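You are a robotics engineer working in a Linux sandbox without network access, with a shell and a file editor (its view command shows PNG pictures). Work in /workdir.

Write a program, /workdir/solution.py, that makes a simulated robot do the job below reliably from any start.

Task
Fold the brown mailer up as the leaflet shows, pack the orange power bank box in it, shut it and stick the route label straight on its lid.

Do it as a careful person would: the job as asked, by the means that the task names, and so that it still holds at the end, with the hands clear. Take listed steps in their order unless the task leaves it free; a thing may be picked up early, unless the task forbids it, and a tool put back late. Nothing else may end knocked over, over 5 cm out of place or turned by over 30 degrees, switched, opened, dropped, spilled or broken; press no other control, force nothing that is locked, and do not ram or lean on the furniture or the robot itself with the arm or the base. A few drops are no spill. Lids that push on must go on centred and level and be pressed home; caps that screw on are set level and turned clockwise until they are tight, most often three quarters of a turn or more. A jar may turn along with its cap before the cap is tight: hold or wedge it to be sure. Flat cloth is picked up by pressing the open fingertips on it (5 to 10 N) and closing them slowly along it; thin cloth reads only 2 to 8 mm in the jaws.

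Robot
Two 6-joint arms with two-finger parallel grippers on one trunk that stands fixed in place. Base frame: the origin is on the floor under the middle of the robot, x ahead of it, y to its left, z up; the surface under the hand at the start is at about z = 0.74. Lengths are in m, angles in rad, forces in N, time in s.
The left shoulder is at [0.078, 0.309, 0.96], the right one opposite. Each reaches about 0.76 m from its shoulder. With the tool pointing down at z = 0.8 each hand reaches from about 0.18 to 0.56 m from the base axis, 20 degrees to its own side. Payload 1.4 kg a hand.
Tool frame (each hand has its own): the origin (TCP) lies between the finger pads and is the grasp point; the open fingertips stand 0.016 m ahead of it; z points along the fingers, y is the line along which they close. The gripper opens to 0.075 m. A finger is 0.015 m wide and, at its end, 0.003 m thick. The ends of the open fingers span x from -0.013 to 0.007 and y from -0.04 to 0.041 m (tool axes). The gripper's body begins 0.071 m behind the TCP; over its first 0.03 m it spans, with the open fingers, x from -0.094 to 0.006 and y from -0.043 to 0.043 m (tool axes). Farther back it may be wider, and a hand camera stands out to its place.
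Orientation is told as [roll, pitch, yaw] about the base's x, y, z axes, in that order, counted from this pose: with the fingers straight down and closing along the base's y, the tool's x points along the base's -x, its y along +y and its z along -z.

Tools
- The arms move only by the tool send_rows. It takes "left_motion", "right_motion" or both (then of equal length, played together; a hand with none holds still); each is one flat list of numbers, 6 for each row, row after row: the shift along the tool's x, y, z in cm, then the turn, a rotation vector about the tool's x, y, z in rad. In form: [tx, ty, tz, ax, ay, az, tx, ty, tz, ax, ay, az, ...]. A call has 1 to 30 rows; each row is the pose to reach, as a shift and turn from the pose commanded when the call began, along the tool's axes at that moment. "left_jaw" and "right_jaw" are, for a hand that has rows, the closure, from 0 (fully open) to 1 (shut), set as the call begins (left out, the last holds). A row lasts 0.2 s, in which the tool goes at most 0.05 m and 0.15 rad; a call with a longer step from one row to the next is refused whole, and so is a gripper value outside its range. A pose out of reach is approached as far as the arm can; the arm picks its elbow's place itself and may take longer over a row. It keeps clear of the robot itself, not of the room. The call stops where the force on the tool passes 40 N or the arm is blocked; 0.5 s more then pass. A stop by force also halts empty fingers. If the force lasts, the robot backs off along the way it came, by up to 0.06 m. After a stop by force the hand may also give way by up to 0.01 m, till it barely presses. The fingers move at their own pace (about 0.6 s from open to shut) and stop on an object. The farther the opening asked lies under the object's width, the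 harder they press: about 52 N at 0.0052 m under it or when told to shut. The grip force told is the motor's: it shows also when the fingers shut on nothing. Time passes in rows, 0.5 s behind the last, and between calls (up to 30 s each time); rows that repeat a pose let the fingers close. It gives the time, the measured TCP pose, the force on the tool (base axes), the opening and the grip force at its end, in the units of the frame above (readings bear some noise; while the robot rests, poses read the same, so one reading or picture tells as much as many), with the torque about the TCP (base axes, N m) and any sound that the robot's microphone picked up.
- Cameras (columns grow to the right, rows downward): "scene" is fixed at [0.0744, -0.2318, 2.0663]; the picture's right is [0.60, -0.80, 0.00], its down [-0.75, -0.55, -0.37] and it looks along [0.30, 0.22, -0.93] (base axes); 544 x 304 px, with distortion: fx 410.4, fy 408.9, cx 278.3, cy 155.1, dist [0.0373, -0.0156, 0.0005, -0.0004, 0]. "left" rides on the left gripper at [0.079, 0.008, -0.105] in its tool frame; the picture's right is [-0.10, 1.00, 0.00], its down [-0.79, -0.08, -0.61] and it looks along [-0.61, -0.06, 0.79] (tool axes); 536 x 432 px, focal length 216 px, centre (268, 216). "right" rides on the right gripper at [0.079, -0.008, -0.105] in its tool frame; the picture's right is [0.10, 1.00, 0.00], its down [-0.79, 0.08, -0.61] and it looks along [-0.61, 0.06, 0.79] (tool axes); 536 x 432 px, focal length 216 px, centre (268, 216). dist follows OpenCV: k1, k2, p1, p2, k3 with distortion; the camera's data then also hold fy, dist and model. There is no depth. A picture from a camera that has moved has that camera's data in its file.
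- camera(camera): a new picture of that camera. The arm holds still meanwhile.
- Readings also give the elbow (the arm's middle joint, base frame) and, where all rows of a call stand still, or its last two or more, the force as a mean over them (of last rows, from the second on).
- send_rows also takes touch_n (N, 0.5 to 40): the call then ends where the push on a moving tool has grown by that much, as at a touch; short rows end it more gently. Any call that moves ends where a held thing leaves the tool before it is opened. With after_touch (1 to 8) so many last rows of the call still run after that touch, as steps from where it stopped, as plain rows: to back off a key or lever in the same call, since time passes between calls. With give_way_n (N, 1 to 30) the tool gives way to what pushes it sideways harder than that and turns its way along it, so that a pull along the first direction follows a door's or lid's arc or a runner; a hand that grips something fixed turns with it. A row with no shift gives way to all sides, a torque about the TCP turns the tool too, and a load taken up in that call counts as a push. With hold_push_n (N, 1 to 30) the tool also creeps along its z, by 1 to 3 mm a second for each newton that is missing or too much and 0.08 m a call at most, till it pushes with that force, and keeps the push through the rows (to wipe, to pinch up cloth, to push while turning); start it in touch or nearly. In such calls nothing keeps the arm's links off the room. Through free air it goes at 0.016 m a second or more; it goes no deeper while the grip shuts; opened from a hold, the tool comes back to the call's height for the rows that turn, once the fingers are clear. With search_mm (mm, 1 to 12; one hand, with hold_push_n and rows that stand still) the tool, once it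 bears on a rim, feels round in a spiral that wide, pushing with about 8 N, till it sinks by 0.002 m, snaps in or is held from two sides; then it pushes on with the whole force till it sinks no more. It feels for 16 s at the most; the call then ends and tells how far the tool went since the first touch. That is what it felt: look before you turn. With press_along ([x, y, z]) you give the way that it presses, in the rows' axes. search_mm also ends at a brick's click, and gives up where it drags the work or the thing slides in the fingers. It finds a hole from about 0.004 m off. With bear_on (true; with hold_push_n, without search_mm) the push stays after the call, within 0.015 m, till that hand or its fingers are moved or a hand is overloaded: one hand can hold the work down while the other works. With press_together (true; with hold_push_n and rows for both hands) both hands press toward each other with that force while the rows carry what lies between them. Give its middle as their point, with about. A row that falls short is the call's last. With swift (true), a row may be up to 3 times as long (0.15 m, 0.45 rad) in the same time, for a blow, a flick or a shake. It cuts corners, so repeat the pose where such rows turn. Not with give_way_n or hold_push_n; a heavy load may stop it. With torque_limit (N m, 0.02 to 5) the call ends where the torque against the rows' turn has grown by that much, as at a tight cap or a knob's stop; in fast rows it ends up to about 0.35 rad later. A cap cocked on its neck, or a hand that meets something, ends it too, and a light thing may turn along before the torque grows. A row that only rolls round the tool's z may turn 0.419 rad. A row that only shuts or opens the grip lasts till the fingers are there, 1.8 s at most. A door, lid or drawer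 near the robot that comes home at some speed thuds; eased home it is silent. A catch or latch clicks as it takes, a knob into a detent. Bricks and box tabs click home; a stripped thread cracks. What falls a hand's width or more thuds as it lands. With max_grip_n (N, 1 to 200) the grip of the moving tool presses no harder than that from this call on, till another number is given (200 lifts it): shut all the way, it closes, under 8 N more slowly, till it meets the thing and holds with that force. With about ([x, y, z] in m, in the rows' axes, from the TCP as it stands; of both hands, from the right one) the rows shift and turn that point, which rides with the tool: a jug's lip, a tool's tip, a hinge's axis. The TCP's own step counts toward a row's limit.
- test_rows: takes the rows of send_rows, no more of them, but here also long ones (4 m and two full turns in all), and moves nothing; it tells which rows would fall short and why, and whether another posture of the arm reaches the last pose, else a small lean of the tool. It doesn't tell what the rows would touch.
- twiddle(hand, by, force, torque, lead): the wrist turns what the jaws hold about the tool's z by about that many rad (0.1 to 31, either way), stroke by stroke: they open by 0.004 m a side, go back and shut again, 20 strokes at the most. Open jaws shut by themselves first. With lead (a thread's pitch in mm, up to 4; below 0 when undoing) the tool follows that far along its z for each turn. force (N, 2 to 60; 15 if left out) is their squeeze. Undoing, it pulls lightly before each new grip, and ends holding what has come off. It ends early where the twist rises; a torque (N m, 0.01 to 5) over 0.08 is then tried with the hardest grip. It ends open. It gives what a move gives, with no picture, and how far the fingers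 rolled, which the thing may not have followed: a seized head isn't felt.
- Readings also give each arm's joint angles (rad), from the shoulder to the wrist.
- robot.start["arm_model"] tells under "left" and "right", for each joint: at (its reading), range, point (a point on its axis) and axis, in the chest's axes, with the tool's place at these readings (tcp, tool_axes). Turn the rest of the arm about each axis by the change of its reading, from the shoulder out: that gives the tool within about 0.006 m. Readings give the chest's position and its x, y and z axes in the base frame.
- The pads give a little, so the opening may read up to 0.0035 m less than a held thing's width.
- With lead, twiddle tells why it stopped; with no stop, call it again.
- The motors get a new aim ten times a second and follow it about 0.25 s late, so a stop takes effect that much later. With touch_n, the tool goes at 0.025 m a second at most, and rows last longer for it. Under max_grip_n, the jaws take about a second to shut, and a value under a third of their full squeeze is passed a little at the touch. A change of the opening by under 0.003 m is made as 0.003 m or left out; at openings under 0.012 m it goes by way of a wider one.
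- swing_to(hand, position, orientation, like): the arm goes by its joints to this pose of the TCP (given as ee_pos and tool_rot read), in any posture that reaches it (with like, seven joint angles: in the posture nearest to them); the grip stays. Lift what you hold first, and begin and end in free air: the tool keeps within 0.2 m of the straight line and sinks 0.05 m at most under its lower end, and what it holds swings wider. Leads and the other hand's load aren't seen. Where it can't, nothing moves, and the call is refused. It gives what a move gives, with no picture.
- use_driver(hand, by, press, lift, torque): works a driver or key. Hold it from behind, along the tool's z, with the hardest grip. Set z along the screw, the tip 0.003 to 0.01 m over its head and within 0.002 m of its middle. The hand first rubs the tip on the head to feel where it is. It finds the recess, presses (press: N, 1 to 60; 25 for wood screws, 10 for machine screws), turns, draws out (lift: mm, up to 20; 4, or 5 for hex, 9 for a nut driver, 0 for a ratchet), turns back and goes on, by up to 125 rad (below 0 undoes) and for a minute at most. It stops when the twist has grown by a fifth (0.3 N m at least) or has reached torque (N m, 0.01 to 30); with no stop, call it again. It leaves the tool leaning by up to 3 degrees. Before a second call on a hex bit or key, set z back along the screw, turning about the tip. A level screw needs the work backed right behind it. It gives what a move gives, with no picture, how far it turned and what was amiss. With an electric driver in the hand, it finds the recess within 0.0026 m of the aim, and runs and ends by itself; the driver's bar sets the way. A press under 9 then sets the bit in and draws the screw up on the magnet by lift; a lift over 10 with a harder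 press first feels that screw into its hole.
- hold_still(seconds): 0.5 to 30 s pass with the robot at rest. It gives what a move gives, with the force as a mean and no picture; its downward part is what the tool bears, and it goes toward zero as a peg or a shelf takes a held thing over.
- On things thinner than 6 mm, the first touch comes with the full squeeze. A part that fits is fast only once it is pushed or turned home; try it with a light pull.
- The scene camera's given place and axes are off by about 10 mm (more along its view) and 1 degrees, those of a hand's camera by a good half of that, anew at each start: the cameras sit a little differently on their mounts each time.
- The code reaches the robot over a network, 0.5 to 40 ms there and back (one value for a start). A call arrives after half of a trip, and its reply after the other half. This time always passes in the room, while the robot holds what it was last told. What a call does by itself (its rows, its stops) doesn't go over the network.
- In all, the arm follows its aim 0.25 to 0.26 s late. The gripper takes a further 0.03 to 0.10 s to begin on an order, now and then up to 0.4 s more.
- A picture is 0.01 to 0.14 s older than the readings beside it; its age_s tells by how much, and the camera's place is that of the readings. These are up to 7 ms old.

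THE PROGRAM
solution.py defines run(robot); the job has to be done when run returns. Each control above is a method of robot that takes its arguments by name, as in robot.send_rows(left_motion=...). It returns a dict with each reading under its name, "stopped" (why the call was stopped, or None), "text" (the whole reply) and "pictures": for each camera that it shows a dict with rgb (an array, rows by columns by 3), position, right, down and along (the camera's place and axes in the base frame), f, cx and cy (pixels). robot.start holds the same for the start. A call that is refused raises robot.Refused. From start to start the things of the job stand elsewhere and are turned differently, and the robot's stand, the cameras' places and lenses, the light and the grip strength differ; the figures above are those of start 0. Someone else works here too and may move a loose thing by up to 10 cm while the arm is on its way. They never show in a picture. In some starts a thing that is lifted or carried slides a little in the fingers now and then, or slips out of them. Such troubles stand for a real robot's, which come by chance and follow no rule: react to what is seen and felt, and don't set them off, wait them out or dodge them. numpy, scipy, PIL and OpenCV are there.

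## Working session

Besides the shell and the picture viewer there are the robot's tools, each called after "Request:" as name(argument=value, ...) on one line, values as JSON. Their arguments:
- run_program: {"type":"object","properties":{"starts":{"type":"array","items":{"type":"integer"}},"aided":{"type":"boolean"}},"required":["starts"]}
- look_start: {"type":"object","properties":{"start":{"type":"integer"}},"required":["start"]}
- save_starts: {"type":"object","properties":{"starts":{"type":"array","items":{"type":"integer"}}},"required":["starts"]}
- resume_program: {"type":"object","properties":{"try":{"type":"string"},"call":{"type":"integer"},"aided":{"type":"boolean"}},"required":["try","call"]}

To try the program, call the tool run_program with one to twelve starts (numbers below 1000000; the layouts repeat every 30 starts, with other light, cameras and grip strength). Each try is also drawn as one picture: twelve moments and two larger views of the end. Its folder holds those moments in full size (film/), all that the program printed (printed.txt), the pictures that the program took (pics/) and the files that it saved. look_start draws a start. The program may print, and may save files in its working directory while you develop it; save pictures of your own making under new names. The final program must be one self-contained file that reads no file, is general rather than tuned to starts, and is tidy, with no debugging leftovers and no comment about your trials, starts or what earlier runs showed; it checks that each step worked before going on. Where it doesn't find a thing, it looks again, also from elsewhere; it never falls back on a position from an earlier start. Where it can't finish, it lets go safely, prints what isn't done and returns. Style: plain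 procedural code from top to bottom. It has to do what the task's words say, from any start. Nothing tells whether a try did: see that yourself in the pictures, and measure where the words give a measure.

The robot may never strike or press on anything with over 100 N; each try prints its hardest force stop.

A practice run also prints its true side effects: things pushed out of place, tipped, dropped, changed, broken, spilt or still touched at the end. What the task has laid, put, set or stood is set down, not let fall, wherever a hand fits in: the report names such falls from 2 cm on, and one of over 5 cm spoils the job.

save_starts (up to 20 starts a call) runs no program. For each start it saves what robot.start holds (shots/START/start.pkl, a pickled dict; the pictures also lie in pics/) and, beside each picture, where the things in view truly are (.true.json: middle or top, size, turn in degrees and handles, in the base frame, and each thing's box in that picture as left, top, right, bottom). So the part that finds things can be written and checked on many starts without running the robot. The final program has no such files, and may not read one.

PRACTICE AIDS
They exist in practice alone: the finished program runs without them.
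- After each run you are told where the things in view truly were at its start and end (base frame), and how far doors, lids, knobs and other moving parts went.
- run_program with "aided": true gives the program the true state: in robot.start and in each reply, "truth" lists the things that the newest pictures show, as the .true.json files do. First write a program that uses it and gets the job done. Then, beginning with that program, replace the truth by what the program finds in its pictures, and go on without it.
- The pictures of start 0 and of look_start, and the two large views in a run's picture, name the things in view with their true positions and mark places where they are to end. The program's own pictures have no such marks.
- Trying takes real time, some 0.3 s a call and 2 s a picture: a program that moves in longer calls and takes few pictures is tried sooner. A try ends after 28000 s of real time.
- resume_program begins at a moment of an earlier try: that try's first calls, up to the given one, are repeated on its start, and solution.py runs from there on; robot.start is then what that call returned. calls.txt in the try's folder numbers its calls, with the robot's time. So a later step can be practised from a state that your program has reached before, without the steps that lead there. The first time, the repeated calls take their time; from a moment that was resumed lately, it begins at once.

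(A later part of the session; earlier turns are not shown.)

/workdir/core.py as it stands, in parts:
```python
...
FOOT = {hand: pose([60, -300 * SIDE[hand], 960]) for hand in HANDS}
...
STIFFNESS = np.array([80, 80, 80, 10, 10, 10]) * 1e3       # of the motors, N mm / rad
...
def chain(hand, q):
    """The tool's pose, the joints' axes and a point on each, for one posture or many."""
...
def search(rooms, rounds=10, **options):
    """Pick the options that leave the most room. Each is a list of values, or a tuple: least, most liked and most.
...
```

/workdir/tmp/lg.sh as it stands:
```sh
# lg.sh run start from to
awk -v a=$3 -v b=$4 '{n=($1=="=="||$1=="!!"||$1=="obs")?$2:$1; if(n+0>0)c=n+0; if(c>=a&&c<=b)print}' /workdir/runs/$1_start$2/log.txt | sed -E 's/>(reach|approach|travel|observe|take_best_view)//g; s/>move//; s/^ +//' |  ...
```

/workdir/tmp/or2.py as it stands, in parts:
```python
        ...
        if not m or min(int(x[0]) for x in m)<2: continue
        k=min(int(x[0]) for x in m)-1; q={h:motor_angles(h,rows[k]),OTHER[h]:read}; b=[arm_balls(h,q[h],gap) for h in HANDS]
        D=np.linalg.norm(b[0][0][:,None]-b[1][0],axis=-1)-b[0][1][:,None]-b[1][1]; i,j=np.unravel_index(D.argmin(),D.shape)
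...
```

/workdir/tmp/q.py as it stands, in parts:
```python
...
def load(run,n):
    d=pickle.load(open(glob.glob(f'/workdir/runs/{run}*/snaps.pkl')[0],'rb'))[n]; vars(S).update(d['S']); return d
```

Request:
run_program(starts=[21,5], aided=true)

```text
start 21: the program ran to its end; ended at 199 s after 523 calls; force stops 0; side effects: none; picture: runs/096_start21/film.png
truly, at the start (base frame, m): brown mailer middle [0.292, 0.179, 0.741], turned -149.0 degrees; orange power bank box middle [0.415, 0.449, 0.755], turned 80.0 degrees; brown mailer inside top [0.294, 0.176, 0.743], turned -149.0 degrees; route label middle [0.489, -0.269, 0.815], turned -70.0 degrees; brown mailer left front ear middle [0.344, 0.303, 0.741], turned to -0.0 degrees (shut 90.0, open 0.0); brown mailer left outer wall middle [0.393, 0.24, 0.741], turned to -0.0 degrees (shut 90.0, open 0.0); brown mailer left wall top middle [0.422, 0.257, 0.741], turned to -0.0 degrees (shut 90.0, open 0.0); brown mailer left inner wall middle [0.449, 0.273, 0.741], turned to -0.0 degrees (shut 90.0, open 0.0); brown mailer front wall middle [0.251, 0.249, 0.741], turned to 0.0 degrees (shut 90.0, open 0.0); brown mailer left back ear middle [0.425, 0.166, 0.741], turned to 0.0 degrees (shut 90.0, open 0.0); brown mailer back wall middle [0.333, 0.11, 0.741], turned to -0.0 degrees (shut 90.0, open 0.0); brown mailer right front ear middle [0.159, 0.193, 0.741], turned to -0.0 degrees (shut 90.0, open 0.0); brown mailer left lid wing middle [0.459, 0.092, 0.741], turned to 0.0 degrees (shut 90.0, open 0.0); brown mailer right outer wall middle [0.191, 0.119, 0.741], turned to -0.0 degrees (shut 90.0, open 0.0); label feeder middle [0.532, -0.253, 0.777], turned -70.0 degrees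; brown mailer lid middle [0.374, 0.042, 0.741], turned to -0.0 degrees (shut 90.0, open 0.0)
truly, at the end (base frame, m): brown mailer middle [0.292, 0.179, 0.741], turned -149.0 degrees; orange power bank box middle [0.415, 0.449, 0.755], turned 80.0 degrees; brown mailer inside top [0.294, 0.176, 0.743], turned -149.0 degrees; route label middle [0.489, -0.269, 0.815], turned -70.0 degrees; brown mailer left lid wing middle [0.459, 0.092, 0.741], turned to 0.0 degrees (shut 90.0, open 0.0); mailer leaflet middle [0.706, 0.132, 0.873], turned -101.0 degrees; brown mailer tuck flap middle [0.413, -0.023, 0.741], turned to -0.0 degrees (shut 90.0, open 0.0); brown mailer left back ear middle [0.425, 0.166, 0.741], turned to 0.0 degrees (shut 90.0, open 0.0); brown mailer lid middle [0.374, 0.042, 0.741], turned to -0.0 degrees (shut 90.0, open 0.0); brown mailer back wall middle [0.333, 0.11, 0.741], turned to -0.0 degrees (shut 90.0, open 0.0); brown mailer left wall top middle [0.422, 0.257, 0.741], turned to -0.0 degrees (shut 90.0, open 0.0); brown mailer left outer wall middle [0.393, 0.24, 0.741], turned to -0.0 degrees (shut 90.0, open 0.0); brown mailer left inner wall middle [0.449, 0.273, 0.741], turned to -0.0 degrees (shut 90.0, open 0.0); brown mailer right lid wing middle [0.29, -0.009, 0.741], turned to 0.0 degrees (shut 90.0, open 0.0); label feeder middle [0.532, -0.253, 0.777], turned -70.0 degrees; brown mailer right back ear middle [0.24, 0.056, 0.741], turned to 0.0 degrees (shut 90.0, open 0.0)
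truly, parts that move: brown mailer left front ear turns from 90 (shut) to 0 (open) degrees: -0 at the start, -0 to -0 on the way, -0 at the end; brown mailer left outer wall turns from 90 (shut) to 0 (open) degrees: -0 at the start, -0 to -0 on the way, -0 at the end; brown mailer left wall top turns from 90 (shut) to 0 (open) degrees: -0 at the start, -0 to -0 on the way, -0 at the end; brown mailer left inner wall turns from 90 (shut) to 0 (open) degrees: -0 at the start, -0 to -0 on the way, -0 at the end; brown mailer front wall turns from 90 (shut) to 0 (open) degrees: 0 at the start, 0 to 0 on the way, 0 at the end; brown mailer left back ear turns from 90 (shut) to 0 (open) degrees: 0 at the start, 0 to 0 on the way, 0 at the end; brown mailer back wall turns from 90 (shut) to 0 (open) degrees: -0 at the start, -0 to -0 on the way, -0 at the end; brown mailer right front ear turns from 90 (shut) to 0 (open) degrees: -0 at the start, -0 to -0 on the way, -0 at the end
{'raise_back': 36, 'fold_back': 64, 'take_stock': 2, 'fold_ear': 51, 'roll_side': 280, 'let_go': 24, 'press_side': 3, 'fold_wing': 45, 'shut_lid': 607, 'stick_label': 12, 'with_both_hands': 30}

start 5: the program ran to its end; ended at 189 s after 491 calls; force stops 0; side effects: none; picture: runs/096_start5/film.png
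truly, at the start (base frame, m): brown mailer middle [0.264, -0.049, 0.741], turned -88.0 degrees; orange power bank box middle [0.305, 0.244, 0.755], turned -157.0 degrees; brown mailer inside top [0.268, -0.049, 0.743], turned -88.0 degrees; route label middle [0.375, -0.413, 0.815], turned -69.0 degrees; label feeder middle [0.417, -0.396, 0.777], turned -69.0 degrees; brown mailer right inner wall middle [0.27, -0.232, 0.741], turned to -0.0 degrees (shut 90.0, open 0.0); brown mailer right back ear middle [0.347, -0.154, 0.741], turned to 0.0 degrees (shut 90.0, open 0.0); brown mailer right wall top middle [0.269, -0.2, 0.741], turned to -0.0 degrees (shut 90.0, open 0.0); brown mailer right lid wing middle [0.428, -0.142, 0.741], turned to 0.0 degrees (shut 90.0, open 0.0); brown mailer right outer wall middle [0.268, -0.167, 0.741], turned to -0.0 degrees (shut 90.0, open 0.0); brown mailer left outer wall middle [0.26, 0.069, 0.741], turned to -0.0 degrees (shut 90.0, open 0.0); brown mailer left wall top middle [0.259, 0.102, 0.741], turned to -0.0 degrees (shut 90.0, open 0.0); brown mailer left front ear middle [0.181, 0.056, 0.741], turned to -0.0 degrees (shut 90.0, open 0.0); brown mailer left back ear middle [0.34, 0.061, 0.741], turned to 0.0 degrees (shut 90.0, open 0.0); brown mailer front wall middle [0.183, -0.052, 0.741], turned to 0.0 degrees (shut 90.0, open 0.0); brown mailer back wall middle [0.345, -0.047, 0.741], turned to -0.0 degrees (shut 90.0, open 0.0)
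truly, at the end (base frame, m): brown mailer middle [0.266, -0.048, 0.742], turned -88.0 degrees; orange power bank box middle [0.305, 0.244, 0.755], turned -157.0 degrees; brown mailer inside top [0.27, -0.048, 0.743], turned -88.0 degrees; route label middle [0.375, -0.413, 0.815], turned -69.0 degrees; brown mailer left lid wing middle [0.423, 0.055, 0.742], turned to 0.0 degrees (shut 90.0, open 0.0); brown mailer lid middle [0.426, -0.043, 0.742], turned to 0.0 degrees (shut 90.0, open 0.0); brown mailer back wall middle [0.347, -0.045, 0.742], turned to -0.0 degrees (shut 90.0, open 0.0); brown mailer left back ear middle [0.342, 0.062, 0.742], turned to 0.0 degrees (shut 90.0, open 0.0); brown mailer tuck flap middle [0.502, -0.041, 0.742], turned to -0.0 degrees (shut 90.0, open 0.0); brown mailer left outer wall middle [0.262, 0.07, 0.742], turned to 0.0 degrees (shut 90.0, open 0.0); brown mailer right lid wing middle [0.429, -0.142, 0.742], turned to 0.0 degrees (shut 90.0, open 0.0); brown mailer left wall top middle [0.261, 0.103, 0.742], turned to 0.0 degrees (shut 90.0, open 0.0); brown mailer right back ear middle [0.348, -0.153, 0.742], turned to 0.0 degrees (shut 90.0, open 0.0); brown mailer left inner wall middle [0.26, 0.135, 0.742], turned to 0.0 degrees (shut 90.0, open 0.0); brown mailer right outer wall middle [0.269, -0.166, 0.742], turned to 0.0 degrees (shut 90.0, open 0.0); brown mailer left front ear middle [0.183, 0.057, 0.742], turned to 0.0 degrees (shut 90.0, open 0.0)
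truly, parts that move: brown mailer right inner wall turns from 90 (shut) to 0 (open) degrees: -0 at the start, -0 to -0 on the way, -0 at the end; brown mailer right back ear turns from 90 (shut) to 0 (open) degrees: 0 at the start, 0 to 0 on the way, 0 at the end; brown mailer right wall top turns from 90 (shut) to 0 (open) degrees: -0 at the start, -0 to -0 on the way, 0 at the end; brown mailer right lid wing turns from 90 (shut) to 0 (open) degrees: 0 at the start, 0 to 0 on the way, 0 at the end; brown mailer right outer wall turns from 90 (shut) to 0 (open) degrees: -0 at the start, -0 to -0 on the way, 0 at the end; brown mailer left outer wall turns from 90 (shut) to 0 (open) degrees: -0 at the start, -0 to -0 on the way, 0 at the end; brown mailer left wall top turns from 90 (shut) to 0 (open) degrees: -0 at the start, -0 to -0 on the way, 0 at the end; brown mailer left front ear turns from 90 (shut) to 0 (open) degrees: -0 at the start, -0 to -0 on the way, 0 at the end
{'raise_back': 40, 'fold_back': 80, 'back_off': 2, 'take_stock': 4, 'fold_ear': 52, 'roll_side': 280, 'let_go': 24, 'press_side': 3, 'fold_wing': 51, 'shut_lid': 694, 'stick_label': 16, 'with_both_hands': 40}
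the left hand cannot reach its goal
the left hand cannot reach its goal
```

```bash
cd /workdir && python tmp/or2.py; sed -i 's/OTHER\[h\]:read}/OTHER[h]:told}/' tmp/or2.py; python tmp/or2.py | tail -1
```

```text
Counter({'every row is in reac': 442, 'the arm would meet the other arm': 262, 'joint 4 at its end (1 is at the shoulder)': 90, 'joint 6 at its end (1 is at the shoulder)': 34, "the arm can't take that pose from this posture": 24, "the arm would meet the robot's body": 2, 'the arm is stretched': 2})
('cam', 'finger') 3 [-17.  -8.  -5.  -4.]
('cam', 'motor') 4 [-10.  -6.  -2.  -1.]
('cam', 'palm') 1 [-22. -22. -22. -22.]
('cam', 'w145') 1 [-19. -19. -19. -19.]
('cam', 'w172') 1 [-15. -15. -15. -15.]
('finger', 'finger') 4 [-17. -16. -15. -14.]
('finger', 'motor') 49 [-21.  -9.  -3.  11.]
('finger', 'palm') 16 [-23. -10.  -3.  -2.]
('finger', 'w112') 1 [-8. -8. -8. -8.]
('fore', 'motor') 21 [-27. -12.  -0.   5.]
('fore', 'palm') 1 [2. 2. 2. 2.]
('fore', 'wrist') 10 [-18.  10.  12.  12.]
('motor', 'motor') 45 [-32. -18.  -8.   3.]
('motor', 'palm') 39 [-28.  -8.  -2.   2.]
('motor', 'tip') 18 [-13.  -7.   4.   6.]
('motor', 'w145') 3 [-19. -18. -14. -13.]
('motor', 'w172') 2 [-16. -14. -12. -11.]
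('motor', 'wrist') 14 [-18. -13.  -1.   2.]
('palm', 'palm') 9 [-25. -17.  -8.   5.]
('palm', 'tip') 8 [-23. -16. -10.  -7.]
('palm', 'wrist') 2 [-4. -4. -3. -3.]
('tip', 'w112') 1 [-15. -15. -15. -15.]
('tip', 'w172') 4 [-9. -2.  1.  3.]
[-31.94 -21.53 -11.03  -0.81   5.56  11.63]
[-29.58 -21.81 -12.25  -5.14   6.71  16.9 ]
```

```bash
cd /workdir && grep -n 'balls_at\|gap_to_trunk\|balls_now\|gap_to_balls\|holder_balls' src/*.py | cut -c1-190
```

```text
src/b_arm.py:129:def balls_now(hand):
src/b_arm.py:146:def gap_to_balls(balls, others):
src/b_arm.py:156:def gap_to_trunk(balls):
src/c_motion.py:158:    return np.minimum.reduce([gap_to_table(balls), gap_to_trunk(balls) - 10, gap_to_blocks(balls, blocks),
src/c_motion.py:159:                              gap_to_balls(balls, balls_now(OTHER[hand])) - 8])
src/c_motion.py:261:    rooms = [150 * joint_margin(q), 150 * joint_margin(aims), 50 * (q[..., 2] - 0.55), gap_to_trunk(told) - 8,
src/c_motion.py:265:        rooms += [gap_to_balls(balls, other) - 8, gap_to_balls(told, other) - 16]
src/c_motion.py:270:def balls_at(hand, w, gap):
src/g_observe.py:51:    seen = ~hidden(eye, edges.points, (own[0][:18], own[1][:18] + 3)) & ~hidden(eye, edges.points, balls_now(OTHER[hand]))
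src/g_observe.py:112:    near = min(gap_to_balls(balls_at(hand, w, OPEN), balls_now(other)) for w in ways) < 40
src/g_observe.py:164:            gap_to_trunk(arm_balls(hand, q, arm.gap)), gap_to_balls(arm_balls(hand, q, arm.gap), balls_now(OTHER[hand])))) > 12))]]}, 60)
src/h_carry.py:139:            room = np.minimum.reduce([150 * joint_margin(q), 50 * np.nan_to_num(q[:, 2] - 0.55), gap_to_trunk(body) - 12])
src/j_sides.py:17:def holder_balls(m, mark):
src/j_sides.py:18:    return balls_at(OTHER[WORKER[mark]], hold_way(m, mark), 6)
src/j_sides.py:59:    return search(lambda **k: [ease(WORKER[mark], ear_ways(m, name, **k), 0, blocks, holder_balls(m, mark)) + 5], 14,
src/j_sides.py:126:        ways, around = roll_ways(m, mark, **k), (blocks_of(m, 'lid', 'wing', 'tuck'), holder_balls(m, mark))
src/j_sides.py:192:    k = agreed(search(lambda **k: [ease(hand, top_ways(S.mailer, mark, **k), 30, blocks_of(S.mailer), balls_now(OTHER[hand]))],
src/l_lid.py:78:              balls_at(OTHER[WORKER[mark]], tuck_ways(m, **holding)[-1], 3))
src/l_lid.py:164:        return [ease('right', ways)] + [ease('right', [ways[i]], 0, blocks, balls_at('left', others[j], 0))
src/m_label.py:36:    centres, radii = zip(*[balls_at('right', laying_way(frame, 8, up, back, **holding.options), 12)
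src/m_label.py:50:    costs = [hidden(eye, corners, balls_now('right')).sum() - 2 * unit(eye - near[:3, 3])[2] for eye in cameras]
```

```bash
cd /workdir && grep '^==\|^!!' runs/093_start5/log.txt | grep -v back_off | cut -c1-110 | tail -32; bash tmp/lg.sh 093 5 88 110 140 | sed 's/fold_walls:25..>//'; bash tmp/lg.sh 093 5 138 148 140 | sed 's/fold_walls:25..>//'
```

```text
!! 109 pinch_front went wrong: the arm fell short of a pose
== 121 pinch_front at (322,-25,-62) t=217 cpu=30
!! 128 pinch_front went wrong: the arm fell short of a pose
== 140 pinch_front at (327,-44,-60) t=246 cpu=31
!! 147 pinch_front went wrong: stopped in row 4 (right hand): the force on the tool passed its limit at 40 N (
== 160 pinch_front at (329,-59,-58) t=275 cpu=32
!! 167 pinch_front went wrong: stopped in row 4 (right hand): the force on the tool passed its limit at 40 N (
== 180 pinch_front at (329,-60,-58) t=304 cpu=34
!! 187 pinch_front went wrong: stopped in row 4 (right hand): the force on the tool passed its limit at 40 N (
== 200 pinch_front at (329,-59,-58) t=333 cpu=35
== 214 pinch_front at (329,-59,-58) t=358 cpu=36
== 228 pinch_front at (329,-58,-58) t=382 cpu=37
== 242 carry_by_front (390,40,0) at (328,-59,-58) t=406 cpu=39
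!! 257 carry_by_front went wrong: the front wall jams between the fingers
== 266 pinch_front at (348,-47,-58) t=441 cpu=41
!! 272 pinch_front went wrong: the arm fell short of a pose
== 284 carry_by_front (390,40,0) at (330,-75,-54) t=464 cpu=42
!! 295 carry_by_front went wrong: stopped in row 1 (right hand): the force on the tool passed its limit at 40 
== 305 pinch_front at (333,-72,-54) t=491 cpu=44
!! 312 pinch_front went wrong: stopped in row 4 (right hand): the force on the tool passed its limit at 40 N (
== 322 carry_by_front (390,40,0) at (333,-72,-54) t=513 cpu=46
!! 329 carry_by_front went wrong: the arm fell short of a pose
== 341 pinch_front at (323,-78,-54) t=536 cpu=48
== 355 carry_by_front (390,40,0) at (323,-78,-54) t=561 cpu=49
!! 373 carry_by_front went wrong: stopped in row 1 (right hand): the force on the tool passed its limit at 40 
== 383 carry_by_front (390,40,0) at (341,-69,-54) t=593 cpu=52
!! 406 carry_by_front went wrong: the arm fell short of a pose
== 416 fold_front at (389,58,-0) t=642 cpu=54
== 432 raise_back at (393,53,0) t=678 cpu=56
== 459 fold_back at (394,36,-1) t=729 cpu=59
== 488 fold_back at (395,24,1) t=772 cpu=61
!! 520 Not done: the front and back walls are not up
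88 park_bank>set_bank_down>set_jaws l(-595,226,8)e(-1,2,-0)g62/0 bank(467,553,755,-43,0)
89 park_bank>set_bank_down l(-598,228,98)e(1,6,2)g62/0 
== 90 shove_blank at (262,-48,-88) t=167 cpu=24
91 shove_blank r(112,110,37)e(-8,4,-3)g0/34 
obs 93 sr err(-0,-1,-0) fr0/0
94 shove_blank r(103,136,42)e(4,-1,2)g0/35 box(-14,36,17)
obs 96 sr err(0,-0,-0) fr-0/0
== 96 shove_blank at (299,-34,-71) t=178 cpu=26
97 shove_blank r(192,-67,38)e(-5,-0,-2)g0/34 
obs 99 sr err(0,1,-0) fr-0/0
100 shove_blank r(188,-43,41)e(4,0,1)g0/34 box(-2,26,10)
obs 102 sr err(1,0,-1) fr0/0
== 102 pinch_front at (324,-24,-62) t=187 cpu=28
plan 26 along=28 side=-1 lean=0
103 pinch_front>land r(28,-80,35)e(-2,-2,-0)g75/0 
obs 105 sr err(1,1,-1) fr0/0
106 pinch_front>land r(28,-82,8)e(-5,-3,-1)g75/0 
107 pinch_front>land>settle r(28,-79,7)e(-2,-2,-2)g75/0 
108 pinch_front>land>settle r(28,-75,9)e(1,1,0)g75/0 
109 pinch_front>land r(25,-81,2)e(-5,-0,0)g75/0  right hand out of reach, approached as far as the arm can: row 7 (row 7: th
!! 109 pinch_front went wrong: the arm fell short of a pose
110 with_both_hands>back_off l(-440,411,104)e(-1,9,8)g62/0 
138 with_both_hands>park l(-531,174,239)e(4,2,5)g75/0 
139 with_both_hands>park r(304,-344,293)e(-2,2,59)g75/0 L4:21 box(13,-7,1)
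140 with_both_hands>park>command_anew 
== 140 pinch_front at (327,-44,-60) t=246 cpu=31
plan 26 along=28 side=-1 lean=0
141 pinch_front>land r(13,-75,32)e(-3,-2,-3)g75/0 
obs 143 sr err(-3,1,-0) fr0/-0
144 pinch_front>land r(24,-83,7)e(-7,-3,-2)g75/0 
145 pinch_front>land>settle r(24,-77,8)e(-1,0,-1)g75/0 
146 pinch_front>land>settle r(24,-76,9)e(-0,1,-0)g75/0 
147 pinch_front>land r(22,-73,5)e(1,4,4)g75/0 L4:11  stopped in row 4 (right hand): the force on the tool passed its limit a
!! 147 pinch_front went wrong: stopped in row 4 (right hand): the force on the tool passed its limit at 40 N (the readings are from after th
148 with_both_hands>back_off l(-545,192,241)e(-1,2,0)g75/0 
```

```bash
cd /workdir && cat > tmp/pin.py <<'E'
"""postures and outcomes of pinches and gathers"""
import sys,pickle,re,glob; sys.path.insert(0,'/workdir')
from core import *
np.set_printoptions(precision=2,suppress=True,linewidth=200)
for d in sorted(sum((glob.glob(f'runs/{r}_*') for r in sys.argv[1:]),[])):
    sn=pickle.load(open(d+'/snaps.pkl','rb')); vars(S).update(sn[max(sn)]['S']); M={m['n']:m for m in pickle.load(open(d+'/moves.pkl','rb'))}
    out=[]; first=None
    for part in open(d+'/log.txt').read().split('\n== ')[1:]:
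        head=part.split('\n')[0]
        if 'pinch_front' not in head and '>gather' not in part: continue
        ns=[int(l.split()[0]) for l in part.split('\n') if re.search(r'>land [lr]\(',l)]
        if not ns: continue
        m=M[ns[-1]]; h=m['hand']; q=m['read']; T,axes,pts=chain(h,q); J=np.c_[np.cross(axes,T[:3,3]-pts),axes]
        F=np.linalg.inv(J)[:3]@((m['aim']+m['lead']-q)*STIFFNESS)
        fr=re.findall(r' fr=(-?\d+)',part); bad=re.findall(r'went wrong: (.*)',part); tag='' if not bad else ':40N' if '40 N' in bad[0] else ':blk' if 'blocked' in bad[0] else ':short' if 'short' in bad[0] else ':'+bad[0][-9:]
        lean=re.findall(r'lean=(-?\d+)',part)
        if first is None: first=(h,q,lean[:1],np.hypot(*(T[:2,3]-FOOT[h][:2,3])).round())
        out.append(('P' if 'pinch_front' in head else 'G')+(fr[-1] if fr else '-')+'/%.0f'%np.linalg.norm(F)+tag)
    if first: print(d[5:],*first,' '.join(out[:9]))
E
python tmp/pin.py 075 076 089 093
```

```text
Traceback (most recent call last):
  File "/workdir/tmp/pin.py", line 6, in <module>
    sn=pickle.load(open(d+'/snaps.pkl','rb')); vars(S).update(sn[max(sn)]['S']); M={m['n']:m for m in pickle.load(open(d+'/moves.pkl','rb'))}
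                                                                                                                  ~~~~^^^^^^^^^^^^^^^^^^^^^
FileNotFoundError: [Errno 2] No such file or directory: 'runs/075_start10/moves.pkl'
```

```bash
cd /workdir && python tmp/pin.py 076 089 093 2>&1 | cut -c1-230; grep -h '^==\|^!!' runs/093_start5/log.txt | tail -4 | cut -c1-100;  bash tmp/lg.sh 093 5 470 520 150 | grep -v 'wait\|look' | sed 's/fold_walls:25..>//' | awk 'NR%2==0 || /obs/' | head -30
```

```text
Traceback (most recent call last):
  File "/workdir/tmp/pin.py", line 6, in <module>
    sn=pickle.load(open(d+'/snaps.pkl','rb')); vars(S).update(sn[max(sn)]['S']); M={m['n']:m for m in pickle.load(open(d+'/moves.pkl','rb'))}
                                                                 ~~~^^^^
ValueError: max() iterable argument is empty
== 432 raise_back at (393,53,0) t=678 cpu=56
== 459 fold_back at (394,36,-1) t=729 cpu=59
== 488 fold_back at (395,24,1) t=772 cpu=61
!! 520 Not done: the front and back walls are not up
471 fold_back>drive l(-33,29,25)e(-4,4,-9)g0/40 fr=131 tilt30
473 fold_back>drive l(-32,31,12)e(-3,16,-7)g0/40 ba=58 tilt30
477 fold_back>drive l(-34,32,10)e(-5,16,-10)g0/40 L3:12 tilt31
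481 fold_back>drive l(-32,32,11)e(-3,15,-9)g0/40 tilt31
484 fold_back r(-28,-17,87)e(3,4,0)g0/37 fr=80 ba=53 box(2,-10,1)
obs 488 slr err(-1,1,-0) li-1/-4 be-1/-3
plan 25 along=-28 side=-1 lean=0
489 fold_back l(-27,184,39)e(1,2,-0)g0/40 ba=50
obs 493 slr err(0,1,-0) be-1/-5
495 fold_back l(-34,71,45)e(-5,-2,1)g0/40 fr=104 ba=66 tilt2
497 fold_back>drive l(-24,52,50)e(5,-0,1)g0/40 fr=119 ba=72 box(1,-3,-0) tilt16
499 fold_back>drive l(-32,36,34)e(-4,3,-7)g0/40 fr=132 ba=50 tilt28
501 fold_back>drive l(-33,33,18)e(-5,14,-8)g0/40 ba=54 tilt29
504 fold_back>drive l(-33,39,3)e(-5,12,-17)g0/40 L4:11 tilt22
508 fold_back>drive l(-34,39,7)e(-6,12,-12)g0/40 L4:12 tilt22
512 fold_back l(-33,168,86)e(5,1,1)g0/40 fr=140 ba=50 li=1 fe-=-11 ou-=0 box(-3,-43,-4)
514 fold_back r(22,76,108)e(2,1,0)g0/36 
obs 520 slrslr err(-1,0,0) be--1/-5
```

```bash
cd /workdir && sed -i "s/    sn=pickle.load(open(d+'\/snaps.pkl','rb')); vars/    sn=pickle.load(open(d+'\/snaps.pkl','rb'))\n    if not sn: continue\n    vars/" tmp/pin.py; python tmp/pin.py 076 089 093 2>&1 | cut -c1-230; bash tmp/lg.sh 093 5 428 472 150 | grep -v 'wait\|look' | sed 's/fold_walls:25..>//'; echo; bash tmp/lg.sh 089 7 204 220 150 | grep -v 'wait\|look' | sed 's/fold_walls:25..>//'
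```

```text
428 fold_front>let_go>set_jaws l(-28,-54,41)e(4,-5,3)g30/0 fr=83
429 fold_front>let_go l(-53,-52,81)e(3,-1,0)g30/0 
430 fold_front l(14,-35,105)e(-0,2,0)g30/0 
obs 432 sl err(-0,0,0) 
== 432 raise_back at (393,53,0) t=678 cpu=56
plan 25 along=-28 side=-1 lean=0
plan 23 side=1 lean_out=-21 lean=-6
433 raise_back l(-33,297,55)e(-4,-0,-1)g0/40 
434 raise_back>seize r(-31,-56,80)e(-3,5,1)g45/0 
obs 437 slr err(-0,-1,-0) 
438 raise_back>seize r(-31,-61,36)e(-3,-3,-1)g45/0 
439 raise_back>seize>grasp>set_jaws r(-31,-55,33)e(-3,-1,-4)g3/27 box(0,-4,-1)
441 raise_back r(-31,-78,16)e(-2,-2,-2)g3/27 fr=48 box(2,-6,0) tilt21
442 raise_back l(-34,106,40)e(-1,7,0)g0/40 fr=50 ou-=2 box(1,-4,0) tilt23
443 raise_back r(-32,-59,32)e(-2,-6,-1)g3/27 fr=87 tu=-2 box(0,-3,0) tilt23
444 raise_back>set_jaws r(-31,-47,30)e(-3,-3,-3)g75/0 fr=83 box(-3,-9,0) tilt22
445 raise_back r(-27,-22,4)e(2,9,-1)g75/0 L4:12 ba=34 li=2 box(1,9,0)
obs 448 slr err(-1,2,0) 
449 raise_back>drive l(-33,85,26)e(-4,5,-14)g0/41 ba=42 li=0
450 raise_back>drive l(-27,62,51)e(2,-4,4)g0/40 ba=82
451 raise_back>drive l(-32,53,54)e(-2,-0,5)g0/40 ba=90 li=-4
452 raise_back>drive l(-20,50,46)e(9,5,-1)g0/40 ba=94 li=-10
454 raise_back l(-26,185,40)e(4,2,1)g0/40 ba=50 li=-1
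455 raise_back r(-28,-29,92)e(1,2,2)g75/0 
456 raise_back r(-7,50,117)e(-2,-0,-2)g75/0 
obs 459 slr err(-0,-0,0) 
== 459 fold_back at (394,36,-1) t=729 cpu=59
plan 25 along=-28 side=-1 lean=0
plan 23 side=1 lean_out=-18 lean=-4
460 fold_back l(-27,182,41)e(2,0,1)g0/40 
461 fold_back r(-31,-34,85)e(-3,-0,-1)g0/36 
obs 464 slr err(-1,-0,0) 
465 fold_back r(-37,0,36)e(-8,21,31)g0/36 L4:25 fr=99
466 fold_back l(-34,71,47)e(-5,-0,3)g0/40 fr=102 ba=64 tilt3
467 fold_back>drive l(-32,59,51)e(-3,-2,3)g0/40 fr=106 ba=74 tilt7
468 fold_back>drive l(-30,51,48)e(-2,0,-1)g0/40 fr=116 ba=72 tilt16
469 fold_back>drive l(-28,44,43)e(1,-0,-3)g0/40 fr=128 ba=53 ou+=2 fe-=-3 box(0,-7,0) tilt28
470 fold_back>drive l(-29,37,36)e(0,4,-6)g0/40 ba=51 fe+=-3 tilt28
471 fold_back>drive l(-33,29,25)e(-4,4,-9)g0/40 fr=131 tilt30
472 fold_back>drive l(-32,31,18)e(-3,12,-8)g0/40 tilt30

obs 204 slr err(-1,1,-0) 
== 204 fold_back at (424,74,-2) t=368 cpu=32
plan 25 along=-28 side=-1 lean=0
plan 22 side=1 lean_out=-35 lean=-19
205 fold_back l(-31,182,39)e(-2,-1,-1)g0/42 
206 fold_back r(-29,-34,86)e(0,-2,-1)g0/41 
obs 209 slr err(-1,1,-0) 
210 fold_back r(-25,-18,8)e(5,2,3)g0/40 L4:14 fr=59 ba=47
211 fold_back l(-32,73,45)e(-3,1,1)g0/42 ba=70
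212 fold_back>drive l(-31,62,50)e(-2,1,2)g0/42 ba=83
213 fold_back>drive l(-30,50,50)e(-0,-0,1)g0/42 ba=96
214 fold_back>drive l(-29,37,46)e(-0,-1,-0)g0/43 ba=112
215 fold_back>drive l(-29,30,40)e(1,3,-2)g0/42 ba=123 li=-3
216 fold_back>drive l(-29,23,36)e(0,5,2)g0/43 ba=132 li=-14 tu=-4
217 fold_back>drive l(-30,17,30)e(-0,5,4)g0/42 ba=140 li=-25 be+=-9 be-=-9
218 fold_back>drive l(-31,13,25)e(-1,4,5)g0/42 ba=148 li=-34 be+=-30 be-=-30
220 fold_back>drive l(-30,10,18)e(-0,0,-2)g0/42 ba=159 li=-49 be+=-68 be-=-68
```

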